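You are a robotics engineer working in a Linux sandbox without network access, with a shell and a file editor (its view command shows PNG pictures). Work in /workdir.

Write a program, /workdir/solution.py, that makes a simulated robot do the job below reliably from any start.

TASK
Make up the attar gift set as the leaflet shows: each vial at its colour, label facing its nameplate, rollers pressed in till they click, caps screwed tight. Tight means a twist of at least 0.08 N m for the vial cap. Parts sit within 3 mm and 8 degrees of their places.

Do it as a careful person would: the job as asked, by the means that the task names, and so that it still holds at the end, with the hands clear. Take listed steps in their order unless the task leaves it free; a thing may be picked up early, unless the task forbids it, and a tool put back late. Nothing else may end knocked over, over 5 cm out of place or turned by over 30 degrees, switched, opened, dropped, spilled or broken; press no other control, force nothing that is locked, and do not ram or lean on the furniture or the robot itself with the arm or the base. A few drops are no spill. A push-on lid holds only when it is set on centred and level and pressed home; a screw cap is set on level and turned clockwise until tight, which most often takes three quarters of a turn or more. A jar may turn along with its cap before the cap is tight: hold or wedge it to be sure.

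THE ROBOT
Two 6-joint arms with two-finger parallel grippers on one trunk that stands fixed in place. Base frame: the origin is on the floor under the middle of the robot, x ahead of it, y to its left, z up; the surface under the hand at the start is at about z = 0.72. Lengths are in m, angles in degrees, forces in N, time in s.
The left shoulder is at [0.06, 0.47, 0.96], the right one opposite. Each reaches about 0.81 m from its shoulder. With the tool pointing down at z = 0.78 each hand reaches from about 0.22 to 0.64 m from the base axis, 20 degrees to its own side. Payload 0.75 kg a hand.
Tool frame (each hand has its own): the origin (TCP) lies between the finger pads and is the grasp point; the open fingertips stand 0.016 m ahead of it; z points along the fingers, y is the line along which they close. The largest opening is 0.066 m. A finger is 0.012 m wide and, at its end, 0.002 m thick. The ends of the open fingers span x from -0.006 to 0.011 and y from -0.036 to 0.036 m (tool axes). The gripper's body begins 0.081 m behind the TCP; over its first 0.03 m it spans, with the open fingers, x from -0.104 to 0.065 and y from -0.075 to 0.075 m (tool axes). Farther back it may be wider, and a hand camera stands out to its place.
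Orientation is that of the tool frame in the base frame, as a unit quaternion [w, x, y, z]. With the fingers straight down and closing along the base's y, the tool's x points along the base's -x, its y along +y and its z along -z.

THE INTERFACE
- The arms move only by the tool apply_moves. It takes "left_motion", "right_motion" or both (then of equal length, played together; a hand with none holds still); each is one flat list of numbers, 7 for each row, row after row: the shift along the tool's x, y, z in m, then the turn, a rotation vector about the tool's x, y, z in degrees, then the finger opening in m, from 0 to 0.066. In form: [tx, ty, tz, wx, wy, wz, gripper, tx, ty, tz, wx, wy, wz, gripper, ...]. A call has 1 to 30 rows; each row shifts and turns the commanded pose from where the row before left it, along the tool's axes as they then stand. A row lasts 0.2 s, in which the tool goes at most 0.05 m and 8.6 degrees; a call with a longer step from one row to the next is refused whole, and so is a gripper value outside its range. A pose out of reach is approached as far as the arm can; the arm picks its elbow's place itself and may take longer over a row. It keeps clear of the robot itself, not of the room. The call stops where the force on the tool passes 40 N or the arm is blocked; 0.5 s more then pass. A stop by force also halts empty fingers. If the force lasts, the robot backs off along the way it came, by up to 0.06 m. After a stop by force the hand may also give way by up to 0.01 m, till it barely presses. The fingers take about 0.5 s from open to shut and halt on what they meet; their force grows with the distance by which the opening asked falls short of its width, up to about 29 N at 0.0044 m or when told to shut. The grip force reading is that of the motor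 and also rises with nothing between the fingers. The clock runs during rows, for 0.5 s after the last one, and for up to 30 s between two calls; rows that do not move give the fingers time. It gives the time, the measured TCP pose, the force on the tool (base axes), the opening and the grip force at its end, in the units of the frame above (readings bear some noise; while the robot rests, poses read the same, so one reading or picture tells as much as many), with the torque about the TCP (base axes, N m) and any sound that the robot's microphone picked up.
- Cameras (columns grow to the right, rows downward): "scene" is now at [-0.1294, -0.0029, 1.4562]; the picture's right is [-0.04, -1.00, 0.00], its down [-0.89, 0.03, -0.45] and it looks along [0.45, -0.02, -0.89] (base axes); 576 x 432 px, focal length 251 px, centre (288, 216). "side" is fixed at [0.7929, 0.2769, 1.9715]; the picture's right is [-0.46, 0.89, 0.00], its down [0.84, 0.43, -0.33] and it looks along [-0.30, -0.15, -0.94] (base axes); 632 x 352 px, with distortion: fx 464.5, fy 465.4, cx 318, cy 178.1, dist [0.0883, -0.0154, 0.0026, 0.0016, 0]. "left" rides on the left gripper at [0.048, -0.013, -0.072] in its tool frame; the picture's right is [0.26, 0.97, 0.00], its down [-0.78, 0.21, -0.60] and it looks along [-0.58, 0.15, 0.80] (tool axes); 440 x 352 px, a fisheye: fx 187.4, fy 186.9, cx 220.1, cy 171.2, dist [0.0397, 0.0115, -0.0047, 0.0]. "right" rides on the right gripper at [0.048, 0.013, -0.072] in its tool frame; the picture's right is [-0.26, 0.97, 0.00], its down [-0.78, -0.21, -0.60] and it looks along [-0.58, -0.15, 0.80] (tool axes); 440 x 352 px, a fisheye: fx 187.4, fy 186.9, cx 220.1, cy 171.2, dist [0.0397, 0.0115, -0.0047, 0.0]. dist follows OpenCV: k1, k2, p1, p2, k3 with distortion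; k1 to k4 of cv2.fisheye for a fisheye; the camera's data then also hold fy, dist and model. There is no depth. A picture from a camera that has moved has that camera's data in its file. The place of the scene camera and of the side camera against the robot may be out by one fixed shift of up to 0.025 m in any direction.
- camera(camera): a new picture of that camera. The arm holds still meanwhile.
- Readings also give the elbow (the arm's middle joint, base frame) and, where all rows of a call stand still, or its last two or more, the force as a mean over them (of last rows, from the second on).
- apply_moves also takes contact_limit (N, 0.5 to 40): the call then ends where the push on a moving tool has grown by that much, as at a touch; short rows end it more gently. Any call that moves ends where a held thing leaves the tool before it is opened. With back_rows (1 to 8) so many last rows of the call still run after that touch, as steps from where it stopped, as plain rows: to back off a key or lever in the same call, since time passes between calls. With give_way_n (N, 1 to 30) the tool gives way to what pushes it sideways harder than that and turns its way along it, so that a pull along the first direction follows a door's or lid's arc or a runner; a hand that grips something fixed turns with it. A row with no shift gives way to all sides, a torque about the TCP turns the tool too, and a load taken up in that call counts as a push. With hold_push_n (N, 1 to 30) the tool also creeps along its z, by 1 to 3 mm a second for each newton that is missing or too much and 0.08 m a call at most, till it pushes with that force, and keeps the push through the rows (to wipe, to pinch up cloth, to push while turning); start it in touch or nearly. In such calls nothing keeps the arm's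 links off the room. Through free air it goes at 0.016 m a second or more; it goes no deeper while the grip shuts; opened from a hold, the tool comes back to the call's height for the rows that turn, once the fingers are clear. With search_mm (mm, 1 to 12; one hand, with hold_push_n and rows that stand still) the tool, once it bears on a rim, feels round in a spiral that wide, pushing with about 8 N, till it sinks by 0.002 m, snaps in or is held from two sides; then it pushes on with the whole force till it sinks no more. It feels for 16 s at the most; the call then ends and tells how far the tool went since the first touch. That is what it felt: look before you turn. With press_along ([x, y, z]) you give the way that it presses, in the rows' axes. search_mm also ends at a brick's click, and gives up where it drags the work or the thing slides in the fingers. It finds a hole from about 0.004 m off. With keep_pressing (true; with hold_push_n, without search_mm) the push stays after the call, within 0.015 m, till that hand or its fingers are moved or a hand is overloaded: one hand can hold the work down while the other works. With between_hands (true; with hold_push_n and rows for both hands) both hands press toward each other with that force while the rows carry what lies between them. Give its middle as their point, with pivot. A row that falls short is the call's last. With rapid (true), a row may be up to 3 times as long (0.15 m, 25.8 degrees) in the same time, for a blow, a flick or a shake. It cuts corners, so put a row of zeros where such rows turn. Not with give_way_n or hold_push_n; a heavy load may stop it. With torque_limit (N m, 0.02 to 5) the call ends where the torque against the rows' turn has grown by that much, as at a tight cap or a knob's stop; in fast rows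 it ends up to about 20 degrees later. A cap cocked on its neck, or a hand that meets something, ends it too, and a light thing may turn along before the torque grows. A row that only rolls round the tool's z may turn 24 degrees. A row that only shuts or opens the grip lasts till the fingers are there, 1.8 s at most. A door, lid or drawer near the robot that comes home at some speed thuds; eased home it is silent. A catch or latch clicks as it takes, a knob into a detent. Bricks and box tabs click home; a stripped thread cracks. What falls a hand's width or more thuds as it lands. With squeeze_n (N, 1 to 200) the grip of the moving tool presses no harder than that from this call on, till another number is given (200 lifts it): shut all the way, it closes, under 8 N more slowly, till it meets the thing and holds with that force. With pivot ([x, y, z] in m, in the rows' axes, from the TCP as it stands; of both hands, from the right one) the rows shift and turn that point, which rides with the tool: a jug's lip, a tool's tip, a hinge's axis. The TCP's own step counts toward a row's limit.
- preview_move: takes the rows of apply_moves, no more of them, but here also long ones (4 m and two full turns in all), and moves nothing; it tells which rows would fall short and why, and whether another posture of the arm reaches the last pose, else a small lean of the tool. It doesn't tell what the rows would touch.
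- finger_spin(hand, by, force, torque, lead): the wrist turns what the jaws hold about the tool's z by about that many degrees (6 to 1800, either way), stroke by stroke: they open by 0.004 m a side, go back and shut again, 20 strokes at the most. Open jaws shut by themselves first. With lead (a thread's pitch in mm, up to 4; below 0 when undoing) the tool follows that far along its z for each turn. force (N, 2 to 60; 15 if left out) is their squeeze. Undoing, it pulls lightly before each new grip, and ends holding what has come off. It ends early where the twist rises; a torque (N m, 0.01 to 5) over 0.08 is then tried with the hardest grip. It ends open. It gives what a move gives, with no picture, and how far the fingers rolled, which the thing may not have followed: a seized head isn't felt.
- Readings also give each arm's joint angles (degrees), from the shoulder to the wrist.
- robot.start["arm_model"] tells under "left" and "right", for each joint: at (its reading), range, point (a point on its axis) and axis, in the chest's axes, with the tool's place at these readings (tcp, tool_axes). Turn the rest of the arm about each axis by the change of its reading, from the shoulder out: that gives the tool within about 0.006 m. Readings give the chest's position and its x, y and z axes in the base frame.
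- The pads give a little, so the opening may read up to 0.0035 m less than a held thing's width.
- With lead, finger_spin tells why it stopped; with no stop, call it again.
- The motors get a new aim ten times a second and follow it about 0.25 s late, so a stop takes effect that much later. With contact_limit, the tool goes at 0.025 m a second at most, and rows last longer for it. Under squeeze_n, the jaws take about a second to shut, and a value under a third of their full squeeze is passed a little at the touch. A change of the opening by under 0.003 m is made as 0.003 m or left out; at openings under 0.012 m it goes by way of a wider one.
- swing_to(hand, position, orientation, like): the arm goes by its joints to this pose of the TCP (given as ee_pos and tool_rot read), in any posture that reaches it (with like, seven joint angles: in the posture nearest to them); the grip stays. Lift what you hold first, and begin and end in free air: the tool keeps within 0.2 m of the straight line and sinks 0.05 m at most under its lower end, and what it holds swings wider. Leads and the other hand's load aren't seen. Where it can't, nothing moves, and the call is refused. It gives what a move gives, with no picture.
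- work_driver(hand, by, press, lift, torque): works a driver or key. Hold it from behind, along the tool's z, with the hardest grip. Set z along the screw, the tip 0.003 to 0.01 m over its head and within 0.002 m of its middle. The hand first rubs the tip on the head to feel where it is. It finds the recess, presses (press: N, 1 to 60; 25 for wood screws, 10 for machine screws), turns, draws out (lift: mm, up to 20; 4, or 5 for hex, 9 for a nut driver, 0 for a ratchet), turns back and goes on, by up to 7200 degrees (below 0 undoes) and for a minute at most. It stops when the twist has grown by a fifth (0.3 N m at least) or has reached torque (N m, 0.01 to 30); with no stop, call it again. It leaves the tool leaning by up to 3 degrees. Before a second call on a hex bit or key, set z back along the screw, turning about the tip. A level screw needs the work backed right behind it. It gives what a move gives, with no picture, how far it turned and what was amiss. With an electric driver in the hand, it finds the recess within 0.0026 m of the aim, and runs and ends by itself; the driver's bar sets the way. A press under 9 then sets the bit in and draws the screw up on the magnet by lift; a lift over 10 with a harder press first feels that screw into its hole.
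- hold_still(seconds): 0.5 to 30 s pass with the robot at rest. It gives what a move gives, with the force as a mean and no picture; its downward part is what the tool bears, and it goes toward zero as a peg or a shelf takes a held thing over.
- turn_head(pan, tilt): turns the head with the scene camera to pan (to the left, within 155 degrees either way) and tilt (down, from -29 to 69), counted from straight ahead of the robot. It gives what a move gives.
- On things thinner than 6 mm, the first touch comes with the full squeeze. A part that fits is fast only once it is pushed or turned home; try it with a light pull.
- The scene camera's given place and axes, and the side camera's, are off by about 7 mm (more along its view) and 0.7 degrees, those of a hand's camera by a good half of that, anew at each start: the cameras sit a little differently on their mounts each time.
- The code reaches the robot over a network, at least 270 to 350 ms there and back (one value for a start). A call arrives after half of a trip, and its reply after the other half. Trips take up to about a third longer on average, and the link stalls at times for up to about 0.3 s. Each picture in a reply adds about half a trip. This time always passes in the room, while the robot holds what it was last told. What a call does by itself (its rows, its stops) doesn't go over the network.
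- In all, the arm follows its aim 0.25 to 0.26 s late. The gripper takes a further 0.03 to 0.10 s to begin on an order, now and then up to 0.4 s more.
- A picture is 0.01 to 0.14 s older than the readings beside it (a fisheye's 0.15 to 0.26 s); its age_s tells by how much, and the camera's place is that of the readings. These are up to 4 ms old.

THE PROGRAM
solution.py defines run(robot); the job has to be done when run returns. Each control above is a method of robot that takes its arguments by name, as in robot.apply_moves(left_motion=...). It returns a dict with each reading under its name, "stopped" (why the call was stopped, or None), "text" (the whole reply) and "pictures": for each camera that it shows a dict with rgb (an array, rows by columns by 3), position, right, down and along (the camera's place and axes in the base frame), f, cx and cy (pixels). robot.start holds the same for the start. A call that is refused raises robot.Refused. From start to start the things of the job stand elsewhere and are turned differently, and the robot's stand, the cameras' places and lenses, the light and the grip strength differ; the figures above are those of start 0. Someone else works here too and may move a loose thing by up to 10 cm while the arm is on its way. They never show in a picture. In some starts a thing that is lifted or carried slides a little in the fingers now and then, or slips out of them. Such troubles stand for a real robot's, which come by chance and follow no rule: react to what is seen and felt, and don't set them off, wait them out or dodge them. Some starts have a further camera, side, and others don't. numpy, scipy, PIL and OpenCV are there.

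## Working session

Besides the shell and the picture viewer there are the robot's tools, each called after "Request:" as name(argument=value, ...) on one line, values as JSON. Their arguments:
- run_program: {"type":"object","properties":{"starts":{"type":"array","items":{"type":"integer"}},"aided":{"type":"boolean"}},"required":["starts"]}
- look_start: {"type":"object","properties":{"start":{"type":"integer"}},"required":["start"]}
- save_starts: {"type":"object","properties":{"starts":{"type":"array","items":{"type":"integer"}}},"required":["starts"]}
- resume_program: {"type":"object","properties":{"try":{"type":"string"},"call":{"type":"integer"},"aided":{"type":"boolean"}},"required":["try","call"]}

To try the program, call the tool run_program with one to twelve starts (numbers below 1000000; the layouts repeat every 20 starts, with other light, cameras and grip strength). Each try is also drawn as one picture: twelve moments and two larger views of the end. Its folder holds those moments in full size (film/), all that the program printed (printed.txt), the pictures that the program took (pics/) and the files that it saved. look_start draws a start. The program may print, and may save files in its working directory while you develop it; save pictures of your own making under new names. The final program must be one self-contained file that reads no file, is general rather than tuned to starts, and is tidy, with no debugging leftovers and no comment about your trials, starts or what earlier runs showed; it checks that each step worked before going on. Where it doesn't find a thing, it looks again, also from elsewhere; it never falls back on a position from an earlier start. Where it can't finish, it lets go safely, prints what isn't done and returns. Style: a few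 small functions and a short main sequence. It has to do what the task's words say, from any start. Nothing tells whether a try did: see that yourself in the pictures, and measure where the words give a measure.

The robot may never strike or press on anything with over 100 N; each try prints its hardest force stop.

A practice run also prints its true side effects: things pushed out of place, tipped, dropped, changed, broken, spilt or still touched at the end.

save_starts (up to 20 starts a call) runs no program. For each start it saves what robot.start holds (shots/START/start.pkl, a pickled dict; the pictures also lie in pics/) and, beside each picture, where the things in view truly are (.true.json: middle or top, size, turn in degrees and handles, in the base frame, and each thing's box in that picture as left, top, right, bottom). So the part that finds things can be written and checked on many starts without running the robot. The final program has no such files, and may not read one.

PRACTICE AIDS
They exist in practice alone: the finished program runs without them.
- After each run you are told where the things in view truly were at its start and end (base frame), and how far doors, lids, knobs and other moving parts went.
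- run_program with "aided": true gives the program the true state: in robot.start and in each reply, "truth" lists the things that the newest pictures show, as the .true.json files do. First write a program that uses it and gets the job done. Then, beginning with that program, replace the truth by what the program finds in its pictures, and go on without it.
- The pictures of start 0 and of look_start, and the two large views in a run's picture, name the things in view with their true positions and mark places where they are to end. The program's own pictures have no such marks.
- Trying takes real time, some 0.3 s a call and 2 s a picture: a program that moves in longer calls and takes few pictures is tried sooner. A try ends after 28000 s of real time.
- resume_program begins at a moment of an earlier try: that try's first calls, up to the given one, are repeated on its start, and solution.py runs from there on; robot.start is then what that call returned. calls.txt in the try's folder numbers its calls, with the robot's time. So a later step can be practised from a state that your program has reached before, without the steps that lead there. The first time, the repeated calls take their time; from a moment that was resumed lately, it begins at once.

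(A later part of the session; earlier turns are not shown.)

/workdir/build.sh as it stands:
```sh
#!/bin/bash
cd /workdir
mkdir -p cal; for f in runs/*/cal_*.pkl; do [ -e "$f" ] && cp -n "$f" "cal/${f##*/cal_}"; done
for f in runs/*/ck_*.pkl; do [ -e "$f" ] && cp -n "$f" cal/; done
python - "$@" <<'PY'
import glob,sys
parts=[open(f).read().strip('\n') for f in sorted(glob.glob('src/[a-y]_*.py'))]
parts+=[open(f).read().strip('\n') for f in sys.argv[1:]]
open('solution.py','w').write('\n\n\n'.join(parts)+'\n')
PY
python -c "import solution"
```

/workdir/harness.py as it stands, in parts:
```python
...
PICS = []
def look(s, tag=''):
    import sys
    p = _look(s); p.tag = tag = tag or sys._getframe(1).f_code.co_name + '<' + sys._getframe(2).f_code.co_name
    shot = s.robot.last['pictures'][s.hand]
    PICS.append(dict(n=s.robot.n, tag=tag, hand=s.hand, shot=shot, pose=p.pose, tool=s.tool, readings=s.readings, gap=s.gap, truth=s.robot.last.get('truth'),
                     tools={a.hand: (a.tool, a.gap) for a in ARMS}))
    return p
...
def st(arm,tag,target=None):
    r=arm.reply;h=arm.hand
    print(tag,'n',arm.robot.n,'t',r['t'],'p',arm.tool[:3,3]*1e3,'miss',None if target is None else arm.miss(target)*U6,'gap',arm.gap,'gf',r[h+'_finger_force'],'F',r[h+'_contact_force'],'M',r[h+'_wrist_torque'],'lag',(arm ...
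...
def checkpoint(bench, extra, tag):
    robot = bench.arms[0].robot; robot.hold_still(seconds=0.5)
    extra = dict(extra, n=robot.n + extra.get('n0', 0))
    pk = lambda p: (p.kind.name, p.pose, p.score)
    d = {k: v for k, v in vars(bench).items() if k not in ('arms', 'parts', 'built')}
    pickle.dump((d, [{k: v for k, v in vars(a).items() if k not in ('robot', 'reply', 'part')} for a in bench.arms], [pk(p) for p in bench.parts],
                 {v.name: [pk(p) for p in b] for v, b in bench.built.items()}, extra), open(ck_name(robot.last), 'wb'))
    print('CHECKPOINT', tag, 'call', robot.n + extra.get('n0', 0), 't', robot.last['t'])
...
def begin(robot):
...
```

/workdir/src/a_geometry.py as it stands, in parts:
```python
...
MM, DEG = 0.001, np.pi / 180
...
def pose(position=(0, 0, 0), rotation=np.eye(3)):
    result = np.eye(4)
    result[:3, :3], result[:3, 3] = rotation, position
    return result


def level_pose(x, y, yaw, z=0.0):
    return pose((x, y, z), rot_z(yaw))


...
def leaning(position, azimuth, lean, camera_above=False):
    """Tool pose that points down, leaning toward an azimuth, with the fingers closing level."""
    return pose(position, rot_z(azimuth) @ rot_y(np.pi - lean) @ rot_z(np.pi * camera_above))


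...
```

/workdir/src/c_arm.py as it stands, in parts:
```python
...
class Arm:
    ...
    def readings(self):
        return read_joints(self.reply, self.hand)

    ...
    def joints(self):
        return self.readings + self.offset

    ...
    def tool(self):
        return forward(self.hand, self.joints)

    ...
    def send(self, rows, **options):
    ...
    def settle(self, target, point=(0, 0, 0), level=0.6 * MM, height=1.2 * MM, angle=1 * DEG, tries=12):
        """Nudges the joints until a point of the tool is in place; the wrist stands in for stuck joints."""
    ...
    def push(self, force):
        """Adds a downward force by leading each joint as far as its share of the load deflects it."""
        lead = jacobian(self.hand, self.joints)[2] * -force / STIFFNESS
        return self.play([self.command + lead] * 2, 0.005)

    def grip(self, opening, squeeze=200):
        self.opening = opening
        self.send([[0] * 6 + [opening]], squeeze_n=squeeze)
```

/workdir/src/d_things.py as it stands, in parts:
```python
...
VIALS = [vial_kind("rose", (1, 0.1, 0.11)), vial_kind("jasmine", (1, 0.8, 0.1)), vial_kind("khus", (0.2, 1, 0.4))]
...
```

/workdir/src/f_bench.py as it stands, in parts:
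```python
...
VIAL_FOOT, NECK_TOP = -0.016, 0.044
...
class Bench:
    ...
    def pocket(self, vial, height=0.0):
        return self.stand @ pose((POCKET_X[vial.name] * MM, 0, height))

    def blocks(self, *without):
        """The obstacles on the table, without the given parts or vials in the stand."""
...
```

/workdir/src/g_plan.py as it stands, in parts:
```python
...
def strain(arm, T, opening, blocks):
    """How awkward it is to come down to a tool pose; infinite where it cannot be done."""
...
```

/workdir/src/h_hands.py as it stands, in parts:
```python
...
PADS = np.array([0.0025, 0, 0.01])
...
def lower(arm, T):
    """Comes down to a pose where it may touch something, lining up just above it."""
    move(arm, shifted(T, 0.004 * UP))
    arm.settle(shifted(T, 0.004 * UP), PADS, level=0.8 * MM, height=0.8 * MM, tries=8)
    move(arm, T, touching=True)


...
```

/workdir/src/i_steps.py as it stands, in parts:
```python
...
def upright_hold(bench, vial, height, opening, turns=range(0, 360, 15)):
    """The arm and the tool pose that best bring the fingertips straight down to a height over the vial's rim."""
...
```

```bash
cd /workdir && cut -c1-220 runs/016_start0/out.txt | tail -120; ls runs/016_start0; cat t24.py; cat tags.py
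```

```text
   inspected(3, 0.59) jasmine n166 est [ 566.77 -124.8   749.74] tilt 0 yaw 29 true-est [0.23 0.8  0.26] tilt 0 yaw 30.0
PLAN jasmine right final pitch 20 cost 0.5  [ 0.57 -0.12  0.72] [ 0.37 -0.03  0.74] cam z -0.34 -0.34
   fit fit_resting score 0.54 count 43 [ 0.19  1.3  -0.67  0.03 -0.02 -4.02]
   fit find_in_hand score 0.59 count 74 [-0.17  0.52  0.01  0.    1.22  0.88]
   held jasmine n173 est [ 567.98 -123.    786.31] tilt 1 yaw 24 true-est [ 0.02 -1.    0.69] tilt 0 yaw 23.0
   fit fit_stand score 0.92 count 220 [ 0.22 -0.47 -0.15 -0.08 -0.08 -0.45]
   fit stand n175 est [367.95 -32.1  732.  ] tilt 0 yaw 150 true-est [0.05 0.1  0.  ] tilt 0 yaw 151.0
   fit find_in_hand score 0.62 count 72 [ 0.06 -0.08  0.01  1.37  2.28 -0.12]
   held jasmine n175 est [369.76 -34.81 795.12] tilt 3 yaw 150 true-est [ 0.24 -0.19  0.88] tilt 0 yaw 150.0
      n178 edge out -4.3 side -0.4 z -4.2 Fz 3.6
      n179 edge out 1.5 side 1.3 z -5.4 Fz -3.7
      n180 edge out 2.6 side 2.0 z -11.4 Fz 1.3
      n181 edge out 2.5 side 2.0 z -16.7 Fz 3.9
   released jasmine n185 est [366.06 -34.58 757.27] tilt 0 yaw 151 true-est [-0.06  0.58  0.73] tilt 0 yaw 150.0
   inspected(6, 0.64) khus n197 est [ 290.76 -124.54  749.55] tilt 0 yaw -87 true-est [0.24 0.54 0.45] tilt 0 yaw -87.0
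PLAN khus right final pitch 0 cost 0.0  [ 0.29 -0.12  0.72] [ 0.32 -0.    0.74] cam z 0.00 -0.00
   fit fit_resting score 0.83 count 50 [-0.37 -0.21 -0.43  0.01 -0.02 -1.37]
   fit find_in_hand score 0.78 count 71 [-0.44  0.5   0.02  0.17  0.27  0.22]
   held khus n207 est [ 291.91 -122.99  786.86] tilt 1 yaw -88 true-est [ 1.09 -0.01  1.14] tilt 1 yaw -88.0
   fit fit_stand score 0.79 count 138 [ 1.53  2.89  0.08 -0.19  0.09 -0.5 ]
   fit stand n209 est [365.19 -33.87 732.  ] tilt 0 yaw 150 true-est [ 0.81 -1.13  0.  ] tilt 0 yaw 150.0
   fit find_in_hand score 0.74 count 71 [-0.01  0.04  0.01 -0.36  0.12  0.1 ]
   held khus n209 est [319.31  -5.73 793.19] tilt 0 yaw 151 true-est [-0.31 -0.27  0.81] tilt 0 yaw 151.0
      n214 edge out -4.1 side 0.1 z -3.8 Fz 1.6
      n215 edge out 0.9 side -0.3 z -4.3 Fz -3.0
      n216 edge out 0.7 side -0.4 z -10.6 Fz 2.4
      n217 edge out -0.0 side 0.4 z -16.6 Fz 2.7
   released khus n221 est [317.24  -5.7  757.43] tilt 0 yaw 150 true-est [-0.24 -1.3   0.57] tilt 0 yaw 150.0
CHECKPOINT vials call 222 t 425.5
   inspected(3, 0.78) roller n229 est [298.48 259.76 727.27] tilt 90 yaw 70 true-est [ 1.52  0.24 -0.27] tilt 90 yaw -111.0
PLAN roller left final pitch 65 cost 0.8  [0.29 0.25 0.73] [ 0.41 -0.06  0.78] cam z -0.42 0.91
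   fit fit_resting score 0.68 count 21 [ 0.6  -0.16 -0.13  0.    0.   -0.73]
   fit fit_stand score 0.61 count 70 [-1.76  2.02 -0.52 -0.27 -0.02  0.63]
   fit stand n237 est [365.7  -36.49 732.  ] tilt 0 yaw 151 true-est [0.3  1.49 0.  ] tilt 0 yaw 150.0
   fit find_in_hand score 0.53 count 20 [ 1.08 -0.24  0.05  0.08 -3.5   0.06]
   held roller n237 est [423.85 -19.61 814.65] tilt 4 yaw -105 true-est [ 0.15  0.61 -0.65] tilt 0 yaw 87.0
   fit find_on_axis score 0.98 count 40 [-0.4  -0.51 -0.11  0.    0.    0.  ]
      n246 edge out -0.4 side -0.2 z 2.3 Fz 0.1
      n250 edge out 0.3 side 0.1 z -1.4 Fz -2.3
      n251 edge out 0.3 side 0.1 z -4.8 Fz 2.9
   released roller n255 est [415.1  -63.99 793.4 ] tilt 0 yaw -105 true-est [ 0.9   1.99 -1.4 ] tilt 0 yaw 88.0
   fit find_on_axis score 0.88 count 37 [ 0.7  -1.39  0.04 -0.    0.   -0.  ]
  [267 apply_moves] 504.1 None ['heard: snap']
   inspected(3, 0.71) roller n275 est [476.48 335.95 727.29] tilt 90 yaw 132 true-est [ 2.52  0.05 -0.29] tilt 90 yaw -47.0
PLAN roller left final pitch 65 cost 1.8  [0.48 0.33 0.73] [ 0.37 -0.04  0.78] cam z -0.42 0.91
   fit fit_resting score 0.60 count 18 [ 0.92 -0.52  0.1  -0.   -0.   -0.55]
   fit fit_stand score 0.45 count 89 [ 0.1  -0.32 -0.57  0.21 -0.17  1.18]
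   fit stand n285 est [365.77 -36.16 732.  ] tilt 0 yaw 152 true-est [0.23 1.16 0.  ] tilt 0 yaw 150.0
   fit find_in_hand score 0.50 count 24 [ 0.45 -0.28  0.02  0.03  1.35 -0.07]
   held roller n285 est [388.74   0.99 819.13] tilt 2 yaw -119 true-est [ 1.26  2.01 -0.13] tilt 1 yaw 50.0
   fit find_on_axis score 0.56 count 22 [-0.14 -0.31 -0.09 -0.    0.    0.  ]
      n288 edge out 0.1 side -0.5 z 2.1 Fz 0.2
      n290 edge out -0.2 side 0.2 z -2.0 Fz -1.1
      n292 edge out -0.1 side 0.4 z -5.0 Fz 0.6
   released roller n296 est [366.47 -36.08 793.28] tilt 0 yaw -119 true-est [ 0.53  1.08 -1.28] tilt 0 yaw 50.0
   fit find_on_axis score 0.81 count 34 [ 0.39 -0.9   0.04 -0.    0.    0.  ]
  [305 apply_moves] 575.4 None ['heard: snap']
   inspected(3, 0.77) roller n313 est [426.18 216.75 727.21] tilt 90 yaw 20 true-est [ 1.82  1.25 -0.21] tilt 90 yaw -162.0
PLAN roller left final pitch 55 cost 0.6  [0.42 0.21 0.73] [ 0.32 -0.01  0.78] cam z -0.57 0.82
   fit fit_resting score 0.48 count 16 [-0.25 -0.17 -0.04  0.   -0.    0.22]
   fit fit_stand score 0.46 count 98 [ 0.37  0.62 -0.49 -0.19  0.02 -1.22]
   fit stand n324 est [365.15 -36.53 732.  ] tilt 0 yaw 151 true-est [0.85 1.53 0.  ] tilt 0 yaw 150.0
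   fit find_in_hand score 0.71 count 36 [ 0.55 -0.08 -0.   -0.03  4.28 -0.07]
   held roller n324 est [344.69  22.67 820.01] tilt 4 yaw -133 true-est [ 2.31  2.33 -0.01] tilt 0 yaw 46.0
   fit find_on_axis score 0.90 count 37 [ 0.52  0.19  0.06 -0.    0.   -0.  ]
      n328 edge out -0.3 side -0.3 z 2.8 Fz -0.2
      n331 edge out -0.3 side 0.2 z -2.2 Fz -1.4
      n333 edge out -0.3 side -0.6 z -5.4 Fz 1.1
   released roller n337 est [315.76  -8.24 792.84] tilt 1 yaw -133 true-est [ 1.24  1.24 -0.84] tilt 0 yaw 46.0
   fit find_on_axis score 0.86 count 36 [ 0.71 -1.76  0.05 -0.    0.    0.  ]
  [348 apply_moves] 654.5 None ['heard: snap']
CHECKPOINT rollers call 350 t 658.5
   inspected(3, 0.89) cap n357 est [278.94  78.77 731.6 ] tilt 90 yaw -42 true-est [ 2.06  0.23 -0.6 ] tilt 90 yaw 138.0
PLAN cap left stage pitch 90 cost 6.9  [0.27 0.09 0.73] [0.38 0.05 0.73] cam z 0.00 -0.00
   fit fit_resting score 1.00 count 71 [0.66 0.25 0.43 0.01 0.01 0.17]
   released cap n374 est [391.25  57.77 732.75] tilt 90 yaw 60 true-est [-2.25  1.23 -0.75] tilt 90 yaw 149.0
   inspected(3, 0.85) cap n380 est [388.27  58.26 731.61] tilt 90 yaw 60 true-est [0.73 0.74 0.39] tilt 90 yaw 149.0
PLAN cap left final pitch 45 cost 0.4  [0.38 0.05 0.73] [ 0.41 -0.06  0.78] cam z -0.71 0.71
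   fit fit_resting score 0.82 count 59 [-0.31  0.76  1.38 -0.    0.   -0.37]
   fit fit_stand score 0.54 count 61 [-0.66 -0.39  0.12  0.01 -0.02  0.1 ]
   fit stand n392 est [365.92 -36.51 732.  ] tilt 0 yaw 151 true-est [0.08 1.51 0.  ] tilt 0 yaw 150.0
   fit find_in_hand score 0.34 count 25 [ 0.96 -0.4   0.06  0.09  0.75  0.1 ]
   held cap n392 est [428.76 -10.68 827.75] tilt 1 yaw -105 true-est [ 0.24  0.68 -1.75] tilt 0 yaw 51.0
   fit find_on_axis score 0.66 count 25 [-0.32  0.04  0.03  0.   -0.01 -0.  ]
      n404 edge out -0.9 side -0.9 z 7.3 Fz -4.3
      n408 edge out -0.0 side -0.3 z 4.6 Fz -1.6
      n409 edge out -0.2 side 0.5 z 1.0 Fz 3.3
      n413 edge out 1.2 side 1.3 z 0.4 Fz 10.8
   released cap n417 est [416.07 -65.52 803.37] tilt 1 yaw -104 true-est [-0.07  1.52 -7.37] tilt 0 yaw 52.0
   inspected(3, 0.88) cap n423 est [443.02 421.6  732.26] tilt 90 yaw 2 true-est [ 2.98  0.4  -1.26] tilt 90 yaw -178.0
PLAN cap left stage pitch 60 cost 4.8  [0.43 0.42 0.73] [0.32 0.12 0.73] cam z 0.50 0.50
   fit fit_resting score 0.93 count 67 [-0.01  0.69  1.05  0.   -0.    0.13]
   released cap n445 est [331.29 118.68 732.95] tilt 89 yaw -0 true-est [ 1.71  4.32 -1.95] tilt 90 yaw 89.0
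   inspected(3, 0.92) cap n451 est [331.87 121.8  731.79] tilt 90 yaw -0 true-est [ 1.13  1.2  -0.79] tilt 90 yaw 89.0
PLAN cap left final pitch 45 cost 0.5  [0.32 0.12 0.73] [ 0.37 -0.04  0.78] cam z -0.71 0.71
   fit fit_resting score 0.89 count 66 [ 0.61  0.64  0.34 -0.   -0.01 -0.53]
   fit fit_stand score 0.55 count 106 [-0.01  0.39 -0.1  -0.11 -0.09 -0.15]
   fit stand n465 est [365.74 -36.85 732.  ] tilt 0 yaw 151 true-est [1.26 0.85 0.  ] tilt 0 yaw 150.0
   fit find_in_hand score 0.48 count 37 [ 0.84 -0.17  0.04  0.34 -0.08  0.42]
   held cap n465 est [393.22  11.01 825.09] tilt 1 yaw -119 true-est [ 0.78  0.99 -2.09] tilt 1 yaw 44.0
   fit find_on_axis score 0.56 count 22 [-0.2  -0.16 -0.02  0.   -0.   -0.  ]
      n469 edge out -0.2 side 0.0 z 10.5 Fz -0.1
      n472 edge out -0.1 side -0.4 z 6.2 Fz 0.2
      n474 edge out -0.6 side 0.3 z 1.5 Fz 1.2
      n478 edge out 2.0 side 2.4 z 0.9 Fz 7.9
   released cap n482 est [367.22 -39.56 803.91] tilt 1 yaw -119 true-est [-0.22  2.56 -7.91] tilt 0 yaw 40.0
   inspected(3, 0.82) cap n488 est [378.79 213.95 732.71] tilt 90 yaw -99 true-est [ 1.21  0.05 -1.71] tilt 90 yaw 80.0
PLAN cap left final pitch 45 cost 0.5  [0.38 0.23 0.73] [ 0.32 -0.01  0.78] cam z -0.71 0.71
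   fit fit_resting score 0.95 count 73 [-0.05 -0.61 -0.09  0.    0.   -0.94]
   fit fit_stand score 0.45 count 91 [-0.07  0.33 -0.33 -0.08 -0.09 -0.2 ]
   fit stand n505 est [365.64 -37.18 732.  ] tilt 0 yaw 150 true-est [1.36 1.18 0.  ] tilt 0 yaw 150.0
   fit find_in_hand score 0.47 count 37 [ 1.92 -0.07  0.09  0.11 -0.36  0.11]
   held cap n505 est [353.71  30.66 824.99] tilt 1 yaw -134 true-est [ 1.29  1.34 -2.99] tilt 0 yaw 60.0
   fit find_on_axis score 0.62 count 25 [ 0.5   0.83  0.17 -0.02  0.01 -0.  ]
      n508 edge out 0.1 side -0.3 z 9.9 Fz -1.7
      n510 edge out -0.2 side -0.3 z 5.4 Fz -5.2
      n511 edge out -0.2 side 0.1 z 1.2 Fz 4.1
      n515 edge out 0.5 side 2.2 z 0.3 Fz 14.4
   released cap n519 est [317.45 -11.69 803.35] tilt 1 yaw -134 true-est [ 0.55  1.69 -7.35] tilt 0 yaw 57.0
CHECKPOINT caps call 520 t 937.3
calls.txt
ck_425.5000_0.4010_0.4692_0.9814_0.3183_-0.0076_0.8185.pkl
ck_51.7000_0.3998_0.4703_0.9796_0.3093_-0.1810_0.8981.pkl
ck_658.5000_0.4003_0.4678_0.9832_0.3185_-0.0057_0.8609.pkl
ck_937.3000_0.3140_-0.0039_0.8325_0.3978_-0.4709_0.9780.pkl
film
film.png
log.pkl
out.txt
pics
printed.txt
solution.py
exec(open('dev.py').read())
D=load(sys.argv[1]);ims=[]
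for p in [p for p in D['pics'] if p['tag'] in sys.argv[2].split(',') and 'k' in p][int(sys.argv[3]):int(sys.argv[4])]:
    pic=p['pic'];N=p['stand']@pose(((-56+56*p['k'])*MM,0,NECK_TOP));c=pic.pixels(N[:3,3]+.004*UP)
    im=zoom(pic,c,40,3,[pic.pixels(apply(N,lathe((7.3,0))[::3]))],gain=.45);cv2.putText(im,'%d %s'%(p['n'],p['tag']),(3,14),0,.5,(0,255,0),1);ims.append(im)
sheet(ims,'v/a.png',int(sys.argv[5]),1)
exec(open('dev.py').read())
D=load(sys.argv[1]);P=D['pics']
Q=[p for p in P if p['tag']][int(sys.argv[2]):int(sys.argv[3])]
ims=[]
for p in Q:
    im=raw(p);cv2.putText(im,'%d %s'%(p['n'],p['tag']),(3,14),0,.5,(0,255,0),1);ims.append(im)
sheet(ims,'v/a.png',int(sys.argv[4]) if len(sys.argv)>4 else 3,float(sys.argv[5]) if len(sys.argv)>5 else 1.1)
```

```bash
cd /workdir && cp exp.py exp_full.py && cat > exp.py <<'EOF'
def tr(arm, tag):
    arm.look(tag)
    for t in PICS[-1]['truth']:
        if any(k in t['name'] for k in ('cap', 'stand', 'vial')) and abs(t['centre'][1]) < .15 and t['centre'][0] < .5: print('     ', tag, t['name'], t['centre'], t['yaw'], t['tilt'])
def main(robot):
    bench, extra = begin(robot)
    vial = VIALS[0]
    tips = bench.pocket(vial, NECK_TOP + 0.007)[:3, 3]
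    for arm in bench.arms:
        print(arm.hand, [(t, round(float(strain(arm, leaning(tips, t * DEG, 0) @ pose((0, 0, -0.016)), 0.034, bench.blocks(vial))), 1)) for t in range(0, 360, 15)])
    arm, T = upright_hold(bench, vial, 0.007, 0.034)
    T = T @ pose((2.5 * MM, 0, 0))
    tr(arm, 'above')
    lower(arm, T); arm.settle(T, PADS); st(arm, 'down', T); print(arm.joints / DEG)
    tr(arm, 'down')
    for k in range(4):
        arm.reply = robot.finger_spin(hand=arm.hand, by=180, force=10, torque=0.1, lead=2)
        print(arm.reply['text'])
        st(arm, 'spun', T); print(arm.joints / DEG)
        tr(arm, 'spun')
EOF
./build.sh harness.py exp.py
```

```text
(no output)
```

Request:
resume_program(try="016_start0", call=520, aided=true)

```text
start 0: the program ran to its end; ended at 1077 s after 18 calls; force stops 0; side effects: none; picture: runs/017_start0/film.png
truly, at the start (base frame, m): attar gift stand middle [0.485, 0.003, 0.732], turned 151.0 degrees; rose attar vial middle [0.527, -0.17, 0.75], turned 91.0 degrees; jasmine attar vial middle [0.567, -0.124, 0.75], turned 30.0 degrees; khus attar vial middle [0.291, -0.124, 0.75], turned -87.0 degrees; roller plug middle [0.428, 0.218, 0.727], turned -162.0 degrees; vial cap middle [0.281, 0.079, 0.731], turned 138.0 degrees; roller plug middle [0.479, 0.336, 0.727], turned -47.0 degrees; vial cap middle [0.38, 0.214, 0.731], turned 80.0 degrees; roller plug middle [0.3, 0.26, 0.727], turned -111.0 degrees; vial cap middle [0.446, 0.422, 0.731], turned -178.0 degrees; leaflet middle [0.751, 0.118, 0.853], turned -94.0 degrees
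truly, at the end (base frame, m): attar gift stand middle [0.367, -0.035, 0.732], turned 151.0 degrees; rose attar vial middle [0.416, -0.063, 0.758], turned 148.0 degrees; jasmine attar vial middle [0.367, -0.036, 0.758], turned 151.0 degrees; khus attar vial middle [0.318, -0.009, 0.758], turned 151.0 degrees; roller plug middle [0.318, -0.009, 0.791], turned 47.0 degrees; vial cap middle [0.416, -0.063, 0.793], turned 76.0 degrees; roller plug middle [0.367, -0.036, 0.791], turned 50.0 degrees; vial cap middle [0.318, -0.009, 0.796], turned 58.0 degrees; roller plug middle [0.416, -0.063, 0.791], turned 86.0 degrees; vial cap middle [0.367, -0.036, 0.796], turned 40.0 degrees; leaflet middle [0.751, 0.118, 0.853], turned -94.0 degrees; new dial middle [0.49, -0.49, 0.727], turned -90.0 degrees
 0.94 102.9 ] gap 0.0559 gf 0.1 F [-0.3, -0.8, -1.0] M [0.0, 0.04, -0.03] lag [  -0.23   -0.82   -0.04    0.43    1.03 -103.4 ] sag [ 0.04 -0.71 -0.05 -0.35  0.28  0.1 ]
[ 49.16  46.79  64.99  -0.99  67.78 107.43]
      spun attar gift stand [0.367, -0.035, 0.732] 151.0 0
      spun rose attar vial [0.416, -0.063, 0.758] 148.0 0
      spun jasmine attar vial [0.367, -0.036, 0.758] 151.0 0
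      spun khus attar vial [0.318, -0.009, 0.758] 151.0 0
      spun vial cap [0.416, -0.063, 0.793] 76.0 0
      spun vial cap [0.318, -0.009, 0.796] 58.0 0
      spun vial cap [0.367, -0.036, 0.796] 40.0 0
```

```bash
cd /workdir && cut -c1-330 runs/017_start0/out.txt | grep -v "jasmine attar\|khus attar\|0.318, -0.009\|0.367, -0.036, 0.796\|^right_\|^chest\|^head"; cat runs/017_start0/printed.txt | tail -5
```

```text
restore 0.00026457513110643416 /workdir/cal/ck_937.3000_0.3140_-0.0039_0.8325_0.3978_-0.4709_0.9780.pkl 937.3
left [(0, inf), (15, inf), (30, inf), (45, inf), (60, inf), (75, inf), (90, inf), (105, inf), (120, inf), (135, inf), (150, inf), (165, inf), (180, inf), (195, inf), (210, inf), (225, inf), (240, inf), (255, inf), (270, inf), (285, inf), (300, inf), (315, inf), (330, inf), (345, inf)]
right [(0, 0.0), (15, 0.0), (30, 0.0), (45, 0.0), (60, 0.0), (75, 0.0), (90, 0.0), (105, 0.0), (120, 0.0), (135, 0.0), (150, 0.0), (165, 0.0), (180, 0.0), (195, 0.2), (210, 2.0), (225, inf), (240, 3.7), (255, 0.8), (270, 0.0), (285, 0.0), (300, 0.0), (315, 0.0), (330, 0.0), (345, 0.0)]
      above attar gift stand [0.367, -0.037, 0.732] 150.0 0
      above rose attar vial [0.416, -0.065, 0.758] 150.0 0
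      above vial cap [0.416, -0.065, 0.796] 52.0 0
      above vial cap [0.318, -0.01, 0.796] 57.0 0
      above vial cap [0.367, -0.038, 0.796] 40.0 0
down n 9 t 953.6 p [414.46 -64.92 811.64] miss [-0.16  0.02 -0.64  0.11  0.16 -0.03] gap 0.0341 gf 0.1 F [-0.2, -0.7, -2.1] M [0.14, -0.04, 0.0] lag [ 0.04 -0.71 -0.06 -0.36  0.51  0.1 ] sag [ 0.04 -0.71 -0.05 -0.35  0.28  0.1 ]
[48.88 46.68 65.01 -0.2  68.29  3.93]
      down attar gift stand [0.367, -0.037, 0.732] 150.0 0
      down rose attar vial [0.416, -0.065, 0.758] 150.0 0
      down vial cap [0.416, -0.065, 0.796] 52.0 0
      down vial cap [0.318, -0.01, 0.796] 57.0 0
      down vial cap [0.367, -0.038, 0.796] 40.0 0
  [11 finger_spin] 986.4 None ['fingers rolled: 180.0', 'strokes: 4']
t: 986.4
left_ee_pos: [0.4007, 0.4693, 0.9841]
left_tool_rot: [0.009, 0.016, 1.0, 0.008]
left_contact_force: [5.5, -0.6, -0.4]
left_mean force: [6.26, -0.43, -0.1]
left_wrist_torque: [-0.04, -0.11, -0.04]
left_opening: 0.0375
left_finger_force: 0.0
left_joint angles: [0.6, -2.3, 0.0, 107.4, -0.9, 73.9, -1.1]
left_elbow: [0.1079, 0.469, 1.2619]
fingers rolled: 180.0
strokes: 4
spun n 11 t 986.4 p [414.42 -65.92 806.81] miss [-0.12  1.03  4.19 -0.    1.02 40.35] gap 0.0554 gf 0.1 F [0.7, -0.9, 0.8] M [-0.07, 0.12, -0.02] lag [ -0.16  -0.72  -1.04   0.45   1.83 -40.79] sag [ 0.04 -0.71 -0.05 -0.35  0.28  0.1 ]
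[49.09 46.69 65.99 -1.01 66.97 44.83]
      spun attar gift stand [0.366, -0.038, 0.732] 150.0 0
      spun rose attar vial [0.414, -0.066, 0.758] 146.0 0
      spun vial cap [0.414, -0.066, 0.796] -118.0 0
      spun vial cap [0.317, -0.01, 0.796] 57.0 0
      spun vial cap [0.366, -0.039, 0.796] 39.0 0
  [13 finger_spin] 1017.3 None ['fingers rolled: 180.0', 'strokes: 3']
t: 1017.3
left_ee_pos: [0.4006, 0.4693, 0.9841]
left_tool_rot: [0.009, 0.016, 1.0, 0.008]
left_contact_force: [6.3, -0.3, 0.8]
left_mean force: [6.61, -0.32, 0.0]
left_wrist_torque: [-0.05, -0.14, 0.03]
left_opening: 0.0375
left_finger_force: 0.0
left_joint angles: [0.6, -2.3, 0.0, 107.4, -0.9, 73.9, -1.1]
left_elbow: [0.107, 0.4691, 1.2618]
fingers rolled: 180.0
strokes: 3
spun n 13 t 1017.3 p [412.41 -65.86 805.12] miss [ 1.89  0.97  5.88  0.1   0.86 39.56] gap 0.066 gf 0.1 F [-1.8, -1.3, -0.5] M [-0.1, 0.02, 0.03] lag [ -0.29  -0.7   -1.42   0.33   2.05 -40.09] sag [ 0.04 -0.71 -0.05 -0.35  0.28  0.1 ]
[49.22 46.67 66.37 -0.9  66.76 44.13]
      spun attar gift stand [0.366, -0.038, 0.732] 149.0 0
      spun rose attar vial [0.414, -0.066, 0.758] 147.0 0
      spun vial cap [0.414, -0.066, 0.795] 65.0 0
      spun vial cap [0.317, -0.01, 0.796] 57.0 0
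      spun vial cap [0.366, -0.039, 0.796] 39.0 0
  [15 finger_spin] 1049.3 None ['fingers rolled: 180.0', 'strokes: 3']
t: 1049.3
left_ee_pos: [0.4006, 0.4693, 0.9841]
left_tool_rot: [0.009, 0.016, 1.0, 0.008]
left_contact_force: [7.1, 0.4, -1.6]
left_mean force: [6.29, -0.25, 0.1]
left_wrist_torque: [-0.06, -0.13, 0.04]
left_opening: 0.0375
left_finger_force: 0.1
left_joint angles: [0.6, -2.3, 0.0, 107.4, -0.9, 73.9, -1.1]
left_elbow: [0.107, 0.4691, 1.2618]
fingers rolled: 180.0
strokes: 3
spun n 15 t 1049.3 p [413.26 -64.26 808.41] miss [ 1.04 -0.64  2.59  0.13  0.85 39.43] gap 0.066 gf 0.0 F [-0.3, -0.1, 0.0] M [-0.18, 0.08, 0.0] lag [ -0.33  -0.81  -0.53   0.33   1.24 -39.99] sag [ 0.04 -0.71 -0.05 -0.35  0.28  0.1 ]
[49.26 46.78 65.48 -0.89 67.57 44.03]
      spun attar gift stand [0.366, -0.037, 0.732] 150.0 0
      spun rose attar vial [0.414, -0.066, 0.758] 148.0 0
      spun vial cap [0.414, -0.066, 0.794] -110.0 0
      spun vial cap [0.318, -0.01, 0.796] 57.0 0
      spun vial cap [0.367, -0.038, 0.796] 39.0 0
  [17 finger_spin] 1076.0 None ['fingers rolled: 180.0', 'strokes: 3']
t: 1076.0
left_ee_pos: [0.4004, 0.4695, 0.9842]
left_tool_rot: [0.009, 0.016, 1.0, 0.008]
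left_contact_force: [7.0, -0.7, -0.5]
left_mean force: [6.36, -0.08, -0.11]
left_wrist_torque: [-0.05, -0.13, 0.0]
left_opening: 0.0375
left_finger_force: 0.0
left_joint angles: [0.6, -2.3, 0.0, 107.5, -0.9, 73.9, -1.1]
left_elbow: [0.107, 0.4691, 1.2618]
fingers rolled: 180.0
strokes: 3
spun n 17 t 1076.0 p [415.47 -63.66 810.71] miss [ -1.17  -1.24   0.29  -0.7    0.94 102.9 ] gap 0.0559 gf 0.1 F [-0.3, -0.8, -1.0] M [0.0, 0.04, -0.03] lag [  -0.23   -0.82   -0.04    0.43    1.03 -103.4 ] sag [ 0.04 -0.71 -0.05 -0.35  0.28  0.1 ]
[ 49.16  46.79  64.99  -0.99  67.78 107.43]
      spun attar gift stand [0.367, -0.035, 0.732] 151.0 0
      spun rose attar vial [0.416, -0.063, 0.758] 148.0 0
      spun vial cap [0.416, -0.063, 0.793] 76.0 0
      spun khus attar vial [0.318, -0.009, 0.758] 151.0 0
      spun vial cap [0.416, -0.063, 0.793] 76.0 0
      spun vial cap [0.318, -0.009, 0.796] 58.0 0
      spun vial cap [0.367, -0.036, 0.796] 40.0 0
```

```bash
cd /workdir && cat > exp.py <<'EOF'
def tr(arm, tag):
    arm.look(tag); out = []
    for t in PICS[-1]['truth']:
        if any(k in t['name'] for k in ('cap', 'stand', 'vial')) and ('stand' in t['name'] or np.linalg.norm(t['centre'][:2] - arm.tool[:2, 3]) < .02): out.append('%s %s %s %s' % (t['name'][:8], t['centre'], t['yaw'], t['tilt']))
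    print('     ', tag, ' | '.join(out))
def main(robot):
    bench, extra = begin(robot)
    vial = VIALS[0]
    arm, T = upright_hold(bench, vial, 0.007, 0.034)
    T = T @ pose((2.5 * MM, 0, 0))
    tr(arm, 'above')
    lower(arm, T); arm.settle(T, PADS); st(arm, 'down', T); print(arm.joints / DEG)
    tr(arm, 'down')
    for by in (700, 120, 120, 120, 120, 120):
        arm.reply = robot.finger_spin(hand=arm.hand, by=by, force=10, torque=0.1, lead=2)
        st(arm, 'spun', T); print(arm.joints / DEG)
        tr(arm, 'spun')
EOF
./build.sh harness.py exp.py
```

```text
(no output)
```

Request:
resume_program(try="016_start0", call=520, aided=true)

```text
start 0: the program ran to its end; ended at 1166 s after 23 calls; force stops 0; side effects: none; picture: runs/018_start0/film.png
truly, at the start (base frame, m): attar gift stand middle [0.485, 0.003, 0.732], turned 151.0 degrees; rose attar vial middle [0.527, -0.17, 0.75], turned 91.0 degrees; jasmine attar vial middle [0.567, -0.124, 0.75], turned 30.0 degrees; khus attar vial middle [0.291, -0.124, 0.75], turned -87.0 degrees; roller plug middle [0.428, 0.218, 0.727], turned -162.0 degrees; vial cap middle [0.281, 0.079, 0.731], turned 138.0 degrees; roller plug middle [0.479, 0.336, 0.727], turned -47.0 degrees; vial cap middle [0.38, 0.214, 0.731], turned 80.0 degrees; roller plug middle [0.3, 0.26, 0.727], turned -111.0 degrees; vial cap middle [0.446, 0.422, 0.731], turned -178.0 degrees; leaflet middle [0.751, 0.118, 0.853], turned -94.0 degrees
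truly, at the end (base frame, m): attar gift stand middle [0.398, -0.012, 0.732], turned 110.0 degrees; rose attar vial middle [0.417, -0.064, 0.758], turned 108.0 degrees; jasmine attar vial middle [0.397, -0.013, 0.758], turned 110.0 degrees; khus attar vial middle [0.378, 0.041, 0.758], turned 110.0 degrees; vial cap middle [0.417, -0.064, 0.792], turned -157.0 degrees; vial cap middle [0.378, 0.041, 0.796], turned 17.0 degrees; vial cap middle [0.397, -0.013, 0.796], turned -1.0 degrees; leaflet middle [0.751, 0.118, 0.853], turned -94.0 degrees; new dial middle [0.49, -0.49, 0.727], turned -90.0 degrees
 0.732] 150.0 0 | rose att [0.416, -0.064, 0.758] 148.0 0 | vial cap [0.416, -0.064, 0.792] -51.0 0
  [22 finger_spin] 1165.2 None ['fingers rolled: 119.0', 'strokes: 2']
spun n 22 t 1165.2 p [415.51 -64.07 805.28] miss [ -1.21  -0.83   5.72  -1.1    0.17 120.6 ] gap 0.0352 gf 0.3 F [-2.6, -2.6, -1.1] M [0.19, -0.1, 0.01] lag [  -0.15   -0.47   -1.42    0.32    2.19 -120.97] sag [-0.03 -0.42 -0.34 -0.38  0.21 -0.06]
[ 48.95  46.93  65.83  -0.47  66.43 124.74]
      spun attar gi [0.398, -0.012, 0.732] 110.0 0 | rose att [0.417, -0.064, 0.758] 108.0 0 | vial cap [0.417, -0.064, 0.792] -157.0 0
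```

```bash
cd /workdir && cut -c1-260 runs/018_start0/out.txt
```

```text
restore 0.00026457513110643416 /workdir/cal/ck_937.3000_0.3140_-0.0039_0.8325_0.3978_-0.4709_0.9780.pkl 937.3
      above attar gi [0.367, -0.037, 0.732] 150.0 0 | rose att [0.416, -0.065, 0.758] 150.0 0 | vial cap [0.416, -0.065, 0.796] 52.0 0
down n 10 t 954.6 p [414.17 -64.41 811.4 ] miss [ 0.13 -0.49 -0.4   0.03 -0.27 -0.02] gap 0.0341 gf 0.0 F [-2.6, -4.5, -0.3] M [-0.12, 0.06, 0.03] lag [-0.   -0.44 -0.2  -0.35 -0.06  0.06] sag [-0.03 -0.42 -0.34 -0.38  0.21 -0.06]
[48.81 46.91 64.61  0.19 68.68  3.72]
      down attar gi [0.367, -0.037, 0.732] 150.0 0 | rose att [0.416, -0.065, 0.758] 150.0 0 | vial cap [0.416, -0.065, 0.796] 52.0 0
  [12 finger_spin] 1018.1 None ['fingers rolled: 372.0', 'strokes: 7']
spun n 12 t 1018.1 p [414.77 -65.39 805.13] miss [ -0.47   0.5    5.87  -0.63   0.21 137.68] gap 0.066 gf 0.0 F [0.8, 0.9, -0.9] M [-0.14, 0.06, 0.0] lag [  -0.09   -0.5    -1.38    0.25    1.73 -137.96] sag [-0.03 -0.42 -0.34 -0.38  0.21 -0.06]
[ 48.89  46.97  65.79  -0.41  66.89 141.74]
      spun attar gi [0.366, -0.037, 0.732] 150.0 0 | rose att [0.415, -0.065, 0.758] 147.0 0 | vial cap [0.415, -0.065, 0.795] 55.0 0
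  [14 finger_spin] 1048.2 None ['fingers rolled: 120.0', 'strokes: 2']
spun n 14 t 1048.2 p [415.12 -65.02 805.62] miss [ -0.82   0.13   5.38  -0.83   0.34 137.36] gap 0.0555 gf 0.0 F [-0.2, 0.2, -0.5] M [0.06, 0.0, -0.02] lag [  -0.15   -0.5    -1.29    0.43    1.73 -137.76] sag [-0.03 -0.42 -0.34 -0.38  0.21 -0.06]
[ 48.95  46.96  65.7   -0.58  66.89 141.54]
      spun attar gi [0.367, -0.037, 0.732] 150.0 0 | rose att [0.415, -0.065, 0.758] 147.0 0 | vial cap [0.415, -0.065, 0.794] -61.0 0
  [16 finger_spin] 1079.1 None ['fingers rolled: 120.0', 'strokes: 2']
spun n 16 t 1079.1 p [415.04 -64.65 807.29] miss [ -0.73  -0.24   3.71  -0.61   0.21 136.67] gap 0.0554 gf 0.0 F [-1.4, -2.2, 0.0] M [0.09, -0.14, 0.04] lag [  -0.12   -0.47   -1.      0.24    1.31 -136.97] sag [-0.03 -0.42 -0.34 -0.38  0.21 -0.06]
[ 48.92  46.93  65.41  -0.4   67.31 140.74]
      spun attar gi [0.367, -0.036, 0.732] 150.0 0 | rose att [0.416, -0.064, 0.758] 147.0 0 | vial cap [0.416, -0.064, 0.793] -180.0 0
  [18 finger_spin] 1101.2 None ['fingers rolled: 120.0', 'strokes: 2']
spun n 18 t 1101.2 p [415.56 -62.81 808.72] miss [ -1.25  -2.08   2.28  -0.91  -0.1  136.06] gap 0.0354 gf 0.0 F [-2.5, -2.5, 0.2] M [0.11, -0.15, 0.02] lag [  -0.16   -0.48   -0.68    0.12    1.32 -136.36] sag [-0.03 -0.42 -0.34 -0.38  0.21 -0.06]
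[ 48.97  46.95  65.09  -0.27  67.3  140.14]
      spun attar gi [0.367, -0.035, 0.732] 150.0 0 | rose att [0.416, -0.063, 0.758] 147.0 0 | vial cap [0.416, -0.063, 0.793] 64.0 0
  [20 finger_spin] 1141.0 None ['fingers rolled: 120.0', 'strokes: 3']
spun n 20 t 1141.0 p [413.61 -63.18 806.51] miss [ 0.69 -1.72  4.49 -0.52  0.33 74.72] gap 0.0559 gf 0.0 F [-1.2, -1.4, 0.1] M [-0.09, 0.07, 0.03] lag [ -0.3   -0.46  -1.17   0.14   1.63 -75.16] sag [-0.03 -0.42 -0.34 -0.38  0.21 -0.06]
[49.1  46.93 65.58 -0.3  66.99 78.94]
      spun attar gi [0.367, -0.036, 0.732] 150.0 0 | rose att [0.416, -0.064, 0.758] 148.0 0 | vial cap [0.416, -0.064, 0.792] -51.0 0
  [22 finger_spin] 1165.2 None ['fingers rolled: 119.0', 'strokes: 2']
spun n 22 t 1165.2 p [415.51 -64.07 805.28] miss [ -1.21  -0.83   5.72  -1.1    0.17 120.6 ] gap 0.0352 gf 0.3 F [-2.6, -2.6, -1.1] M [0.19, -0.1, 0.01] lag [  -0.15   -0.47   -1.42    0.32    2.19 -120.97] sag [-0.03 -0.42 -0.34 -0.38  0.21 -0.06]
[ 48.95  46.93  65.83  -0.47  66.43 124.74]
      spun attar gi [0.398, -0.012, 0.732] 110.0 0 | rose att [0.417, -0.064, 0.758] 108.0 0 | vial cap [0.417, -0.064, 0.792] -157.0 0
```

```bash
cd /workdir && cat > exp.py <<'EOF'
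def tr(arm, tag):
    arm.look(tag); out = []
    for t in PICS[-1]['truth']:
        if any(k in t['name'] for k in ('cap', 'stand', 'vial')) and ('stand' in t['name'] or np.linalg.norm(t['centre'][:2] - arm.tool[:2, 3]) < .02): out.append('%s %s %s %s' % (t['name'][:8], t['centre'], t['yaw'], t['tilt']))
    print('     ', tag, ' | '.join(out))
def roll(arm, by, step=20, **k):
    n = int(np.ceil(abs(by) / step)); arm.command = arm.command + [0, 0, 0, 0, 0, by * DEG]
    return arm.send([[0, 0, 0, 0, 0, by / n, arm.opening]] * n, **k)
def s2(arm, tag):
    r = arm.reply; h = arm.hand
    print(tag, 'n', arm.robot.n, 't', r['t'], 'p', arm.tool[:3, 3] * 1e3, 'q6 %.1f lag6 %.2f' % (arm.readings[5] / DEG, (arm.command - arm.readings)[5] / DEG), 'gap', arm.gap, 'gf', r[h + '_finger_force'], 'F', r[h + '_contact_force'], 'M', r[h + '_wrist_torque'])
def main(robot):
    bench, extra = begin(robot)
    vial = VIALS[0]
    arm, T = upright_hold(bench, vial, 0.007, 0.034)
    T = T @ pose((2.5 * MM, 0, 0))
    by = -140 - arm.joints[5] / DEG; T = T @ level_pose(0, 0, by * DEG); roll(arm, by)
    tr(arm, 'above')
    lower(arm, T); arm.settle(T, PADS); st(arm, 'down', T); print(arm.joints / DEG)
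    tr(arm, 'down')
    for k in range(3):
        arm.grip(0, 12); s2(arm, 'gripped')
        roll(arm, 280); s2(arm, 'rolled'); tr(arm, 'rolled')
        arm.grip(0.034); roll(arm, -280); arm.settle(T, PADS); s2(arm, 'back')
    checkpoint(bench, extra, 'near')
    arm.grip(0, 200); s2(arm, 'gripped'); arm.push(6); arm.push(6); s2(arm, 'pushed')
    for k in range(36):
        roll(arm, 5, 2.5); s2(arm, 'rolled')
        if k % 3 == 2: tr(arm, 'rolled')
EOF
./build.sh harness.py exp.py
```

```text
(no output)
```

Request:
resume_program(try="016_start0", call=520, aided=true)

```text
start 0: the program ran to its end; ended at 1057 s after 90 calls; force stops 0; side effects: attar rose cap is still touched; picture: runs/019_start0/film.png
truly, at the start (base frame, m): attar gift stand middle [0.485, 0.003, 0.732], turned 151.0 degrees; rose attar vial middle [0.527, -0.17, 0.75], turned 91.0 degrees; jasmine attar vial middle [0.567, -0.124, 0.75], turned 30.0 degrees; khus attar vial middle [0.291, -0.124, 0.75], turned -87.0 degrees; roller plug middle [0.428, 0.218, 0.727], turned -162.0 degrees; vial cap middle [0.281, 0.079, 0.731], turned 138.0 degrees; roller plug middle [0.479, 0.336, 0.727], turned -47.0 degrees; vial cap middle [0.38, 0.214, 0.731], turned 80.0 degrees; roller plug middle [0.3, 0.26, 0.727], turned -111.0 degrees; vial cap middle [0.446, 0.422, 0.731], turned -178.0 degrees; leaflet middle [0.751, 0.118, 0.853], turned -94.0 degrees
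truly, at the end (base frame, m): attar gift stand middle [0.375, -0.021, 0.732], turned 146.0 degrees; rose attar vial middle [0.424, -0.052, 0.759], turned 146.0 degrees; jasmine attar vial middle [0.375, -0.022, 0.758], turned 146.0 degrees; khus attar vial middle [0.328, 0.009, 0.758], turned 146.0 degrees; vial cap middle [0.427, -0.049, 0.793], turned -130.0 degrees; vial cap middle [0.328, 0.009, 0.796], turned 53.0 degrees; vial cap middle [0.375, -0.022, 0.796], turned 35.0 degrees; leaflet middle [0.751, 0.118, 0.853], turned -94.0 degrees; new dial middle [0.49, -0.49, 0.727], turned -90.0 degrees
4, -0.05]
rolled n 85 t 1052.5 p [411.28 -69.2  800.03] q6 23.8 lag6 0.79 gap 0.0 gf 20.4 F [0.9, 1.7, 0.4] M [-0.15, 0.07, -0.02]
      rolled attar gi [0.374, -0.022, 0.732] 145.0 0
rolled n 87 t 1054.2 p [411.17 -68.55 800.15] q6 29.1 lag6 0.49 gap 0.0 gf 20.3 F [1.5, 2.0, 0.3] M [-0.15, 0.12, 0.03]
rolled n 88 t 1055.5 p [410.74 -68.88 800.17] q6 34.1 lag6 0.49 gap 0.0 gf 20.7 F [-3.5, -3.3, 0.6] M [0.15, -0.15, -0.02]
rolled n 89 t 1056.7 p [410.63 -68.29 800.1 ] q6 39.1 lag6 0.49 gap 0.0 gf 20.7 F [-4.3, -5.5, 1.1] M [0.2, -0.13, 0.0]
      rolled attar gi [0.375, -0.021, 0.732] 146.0 0
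```

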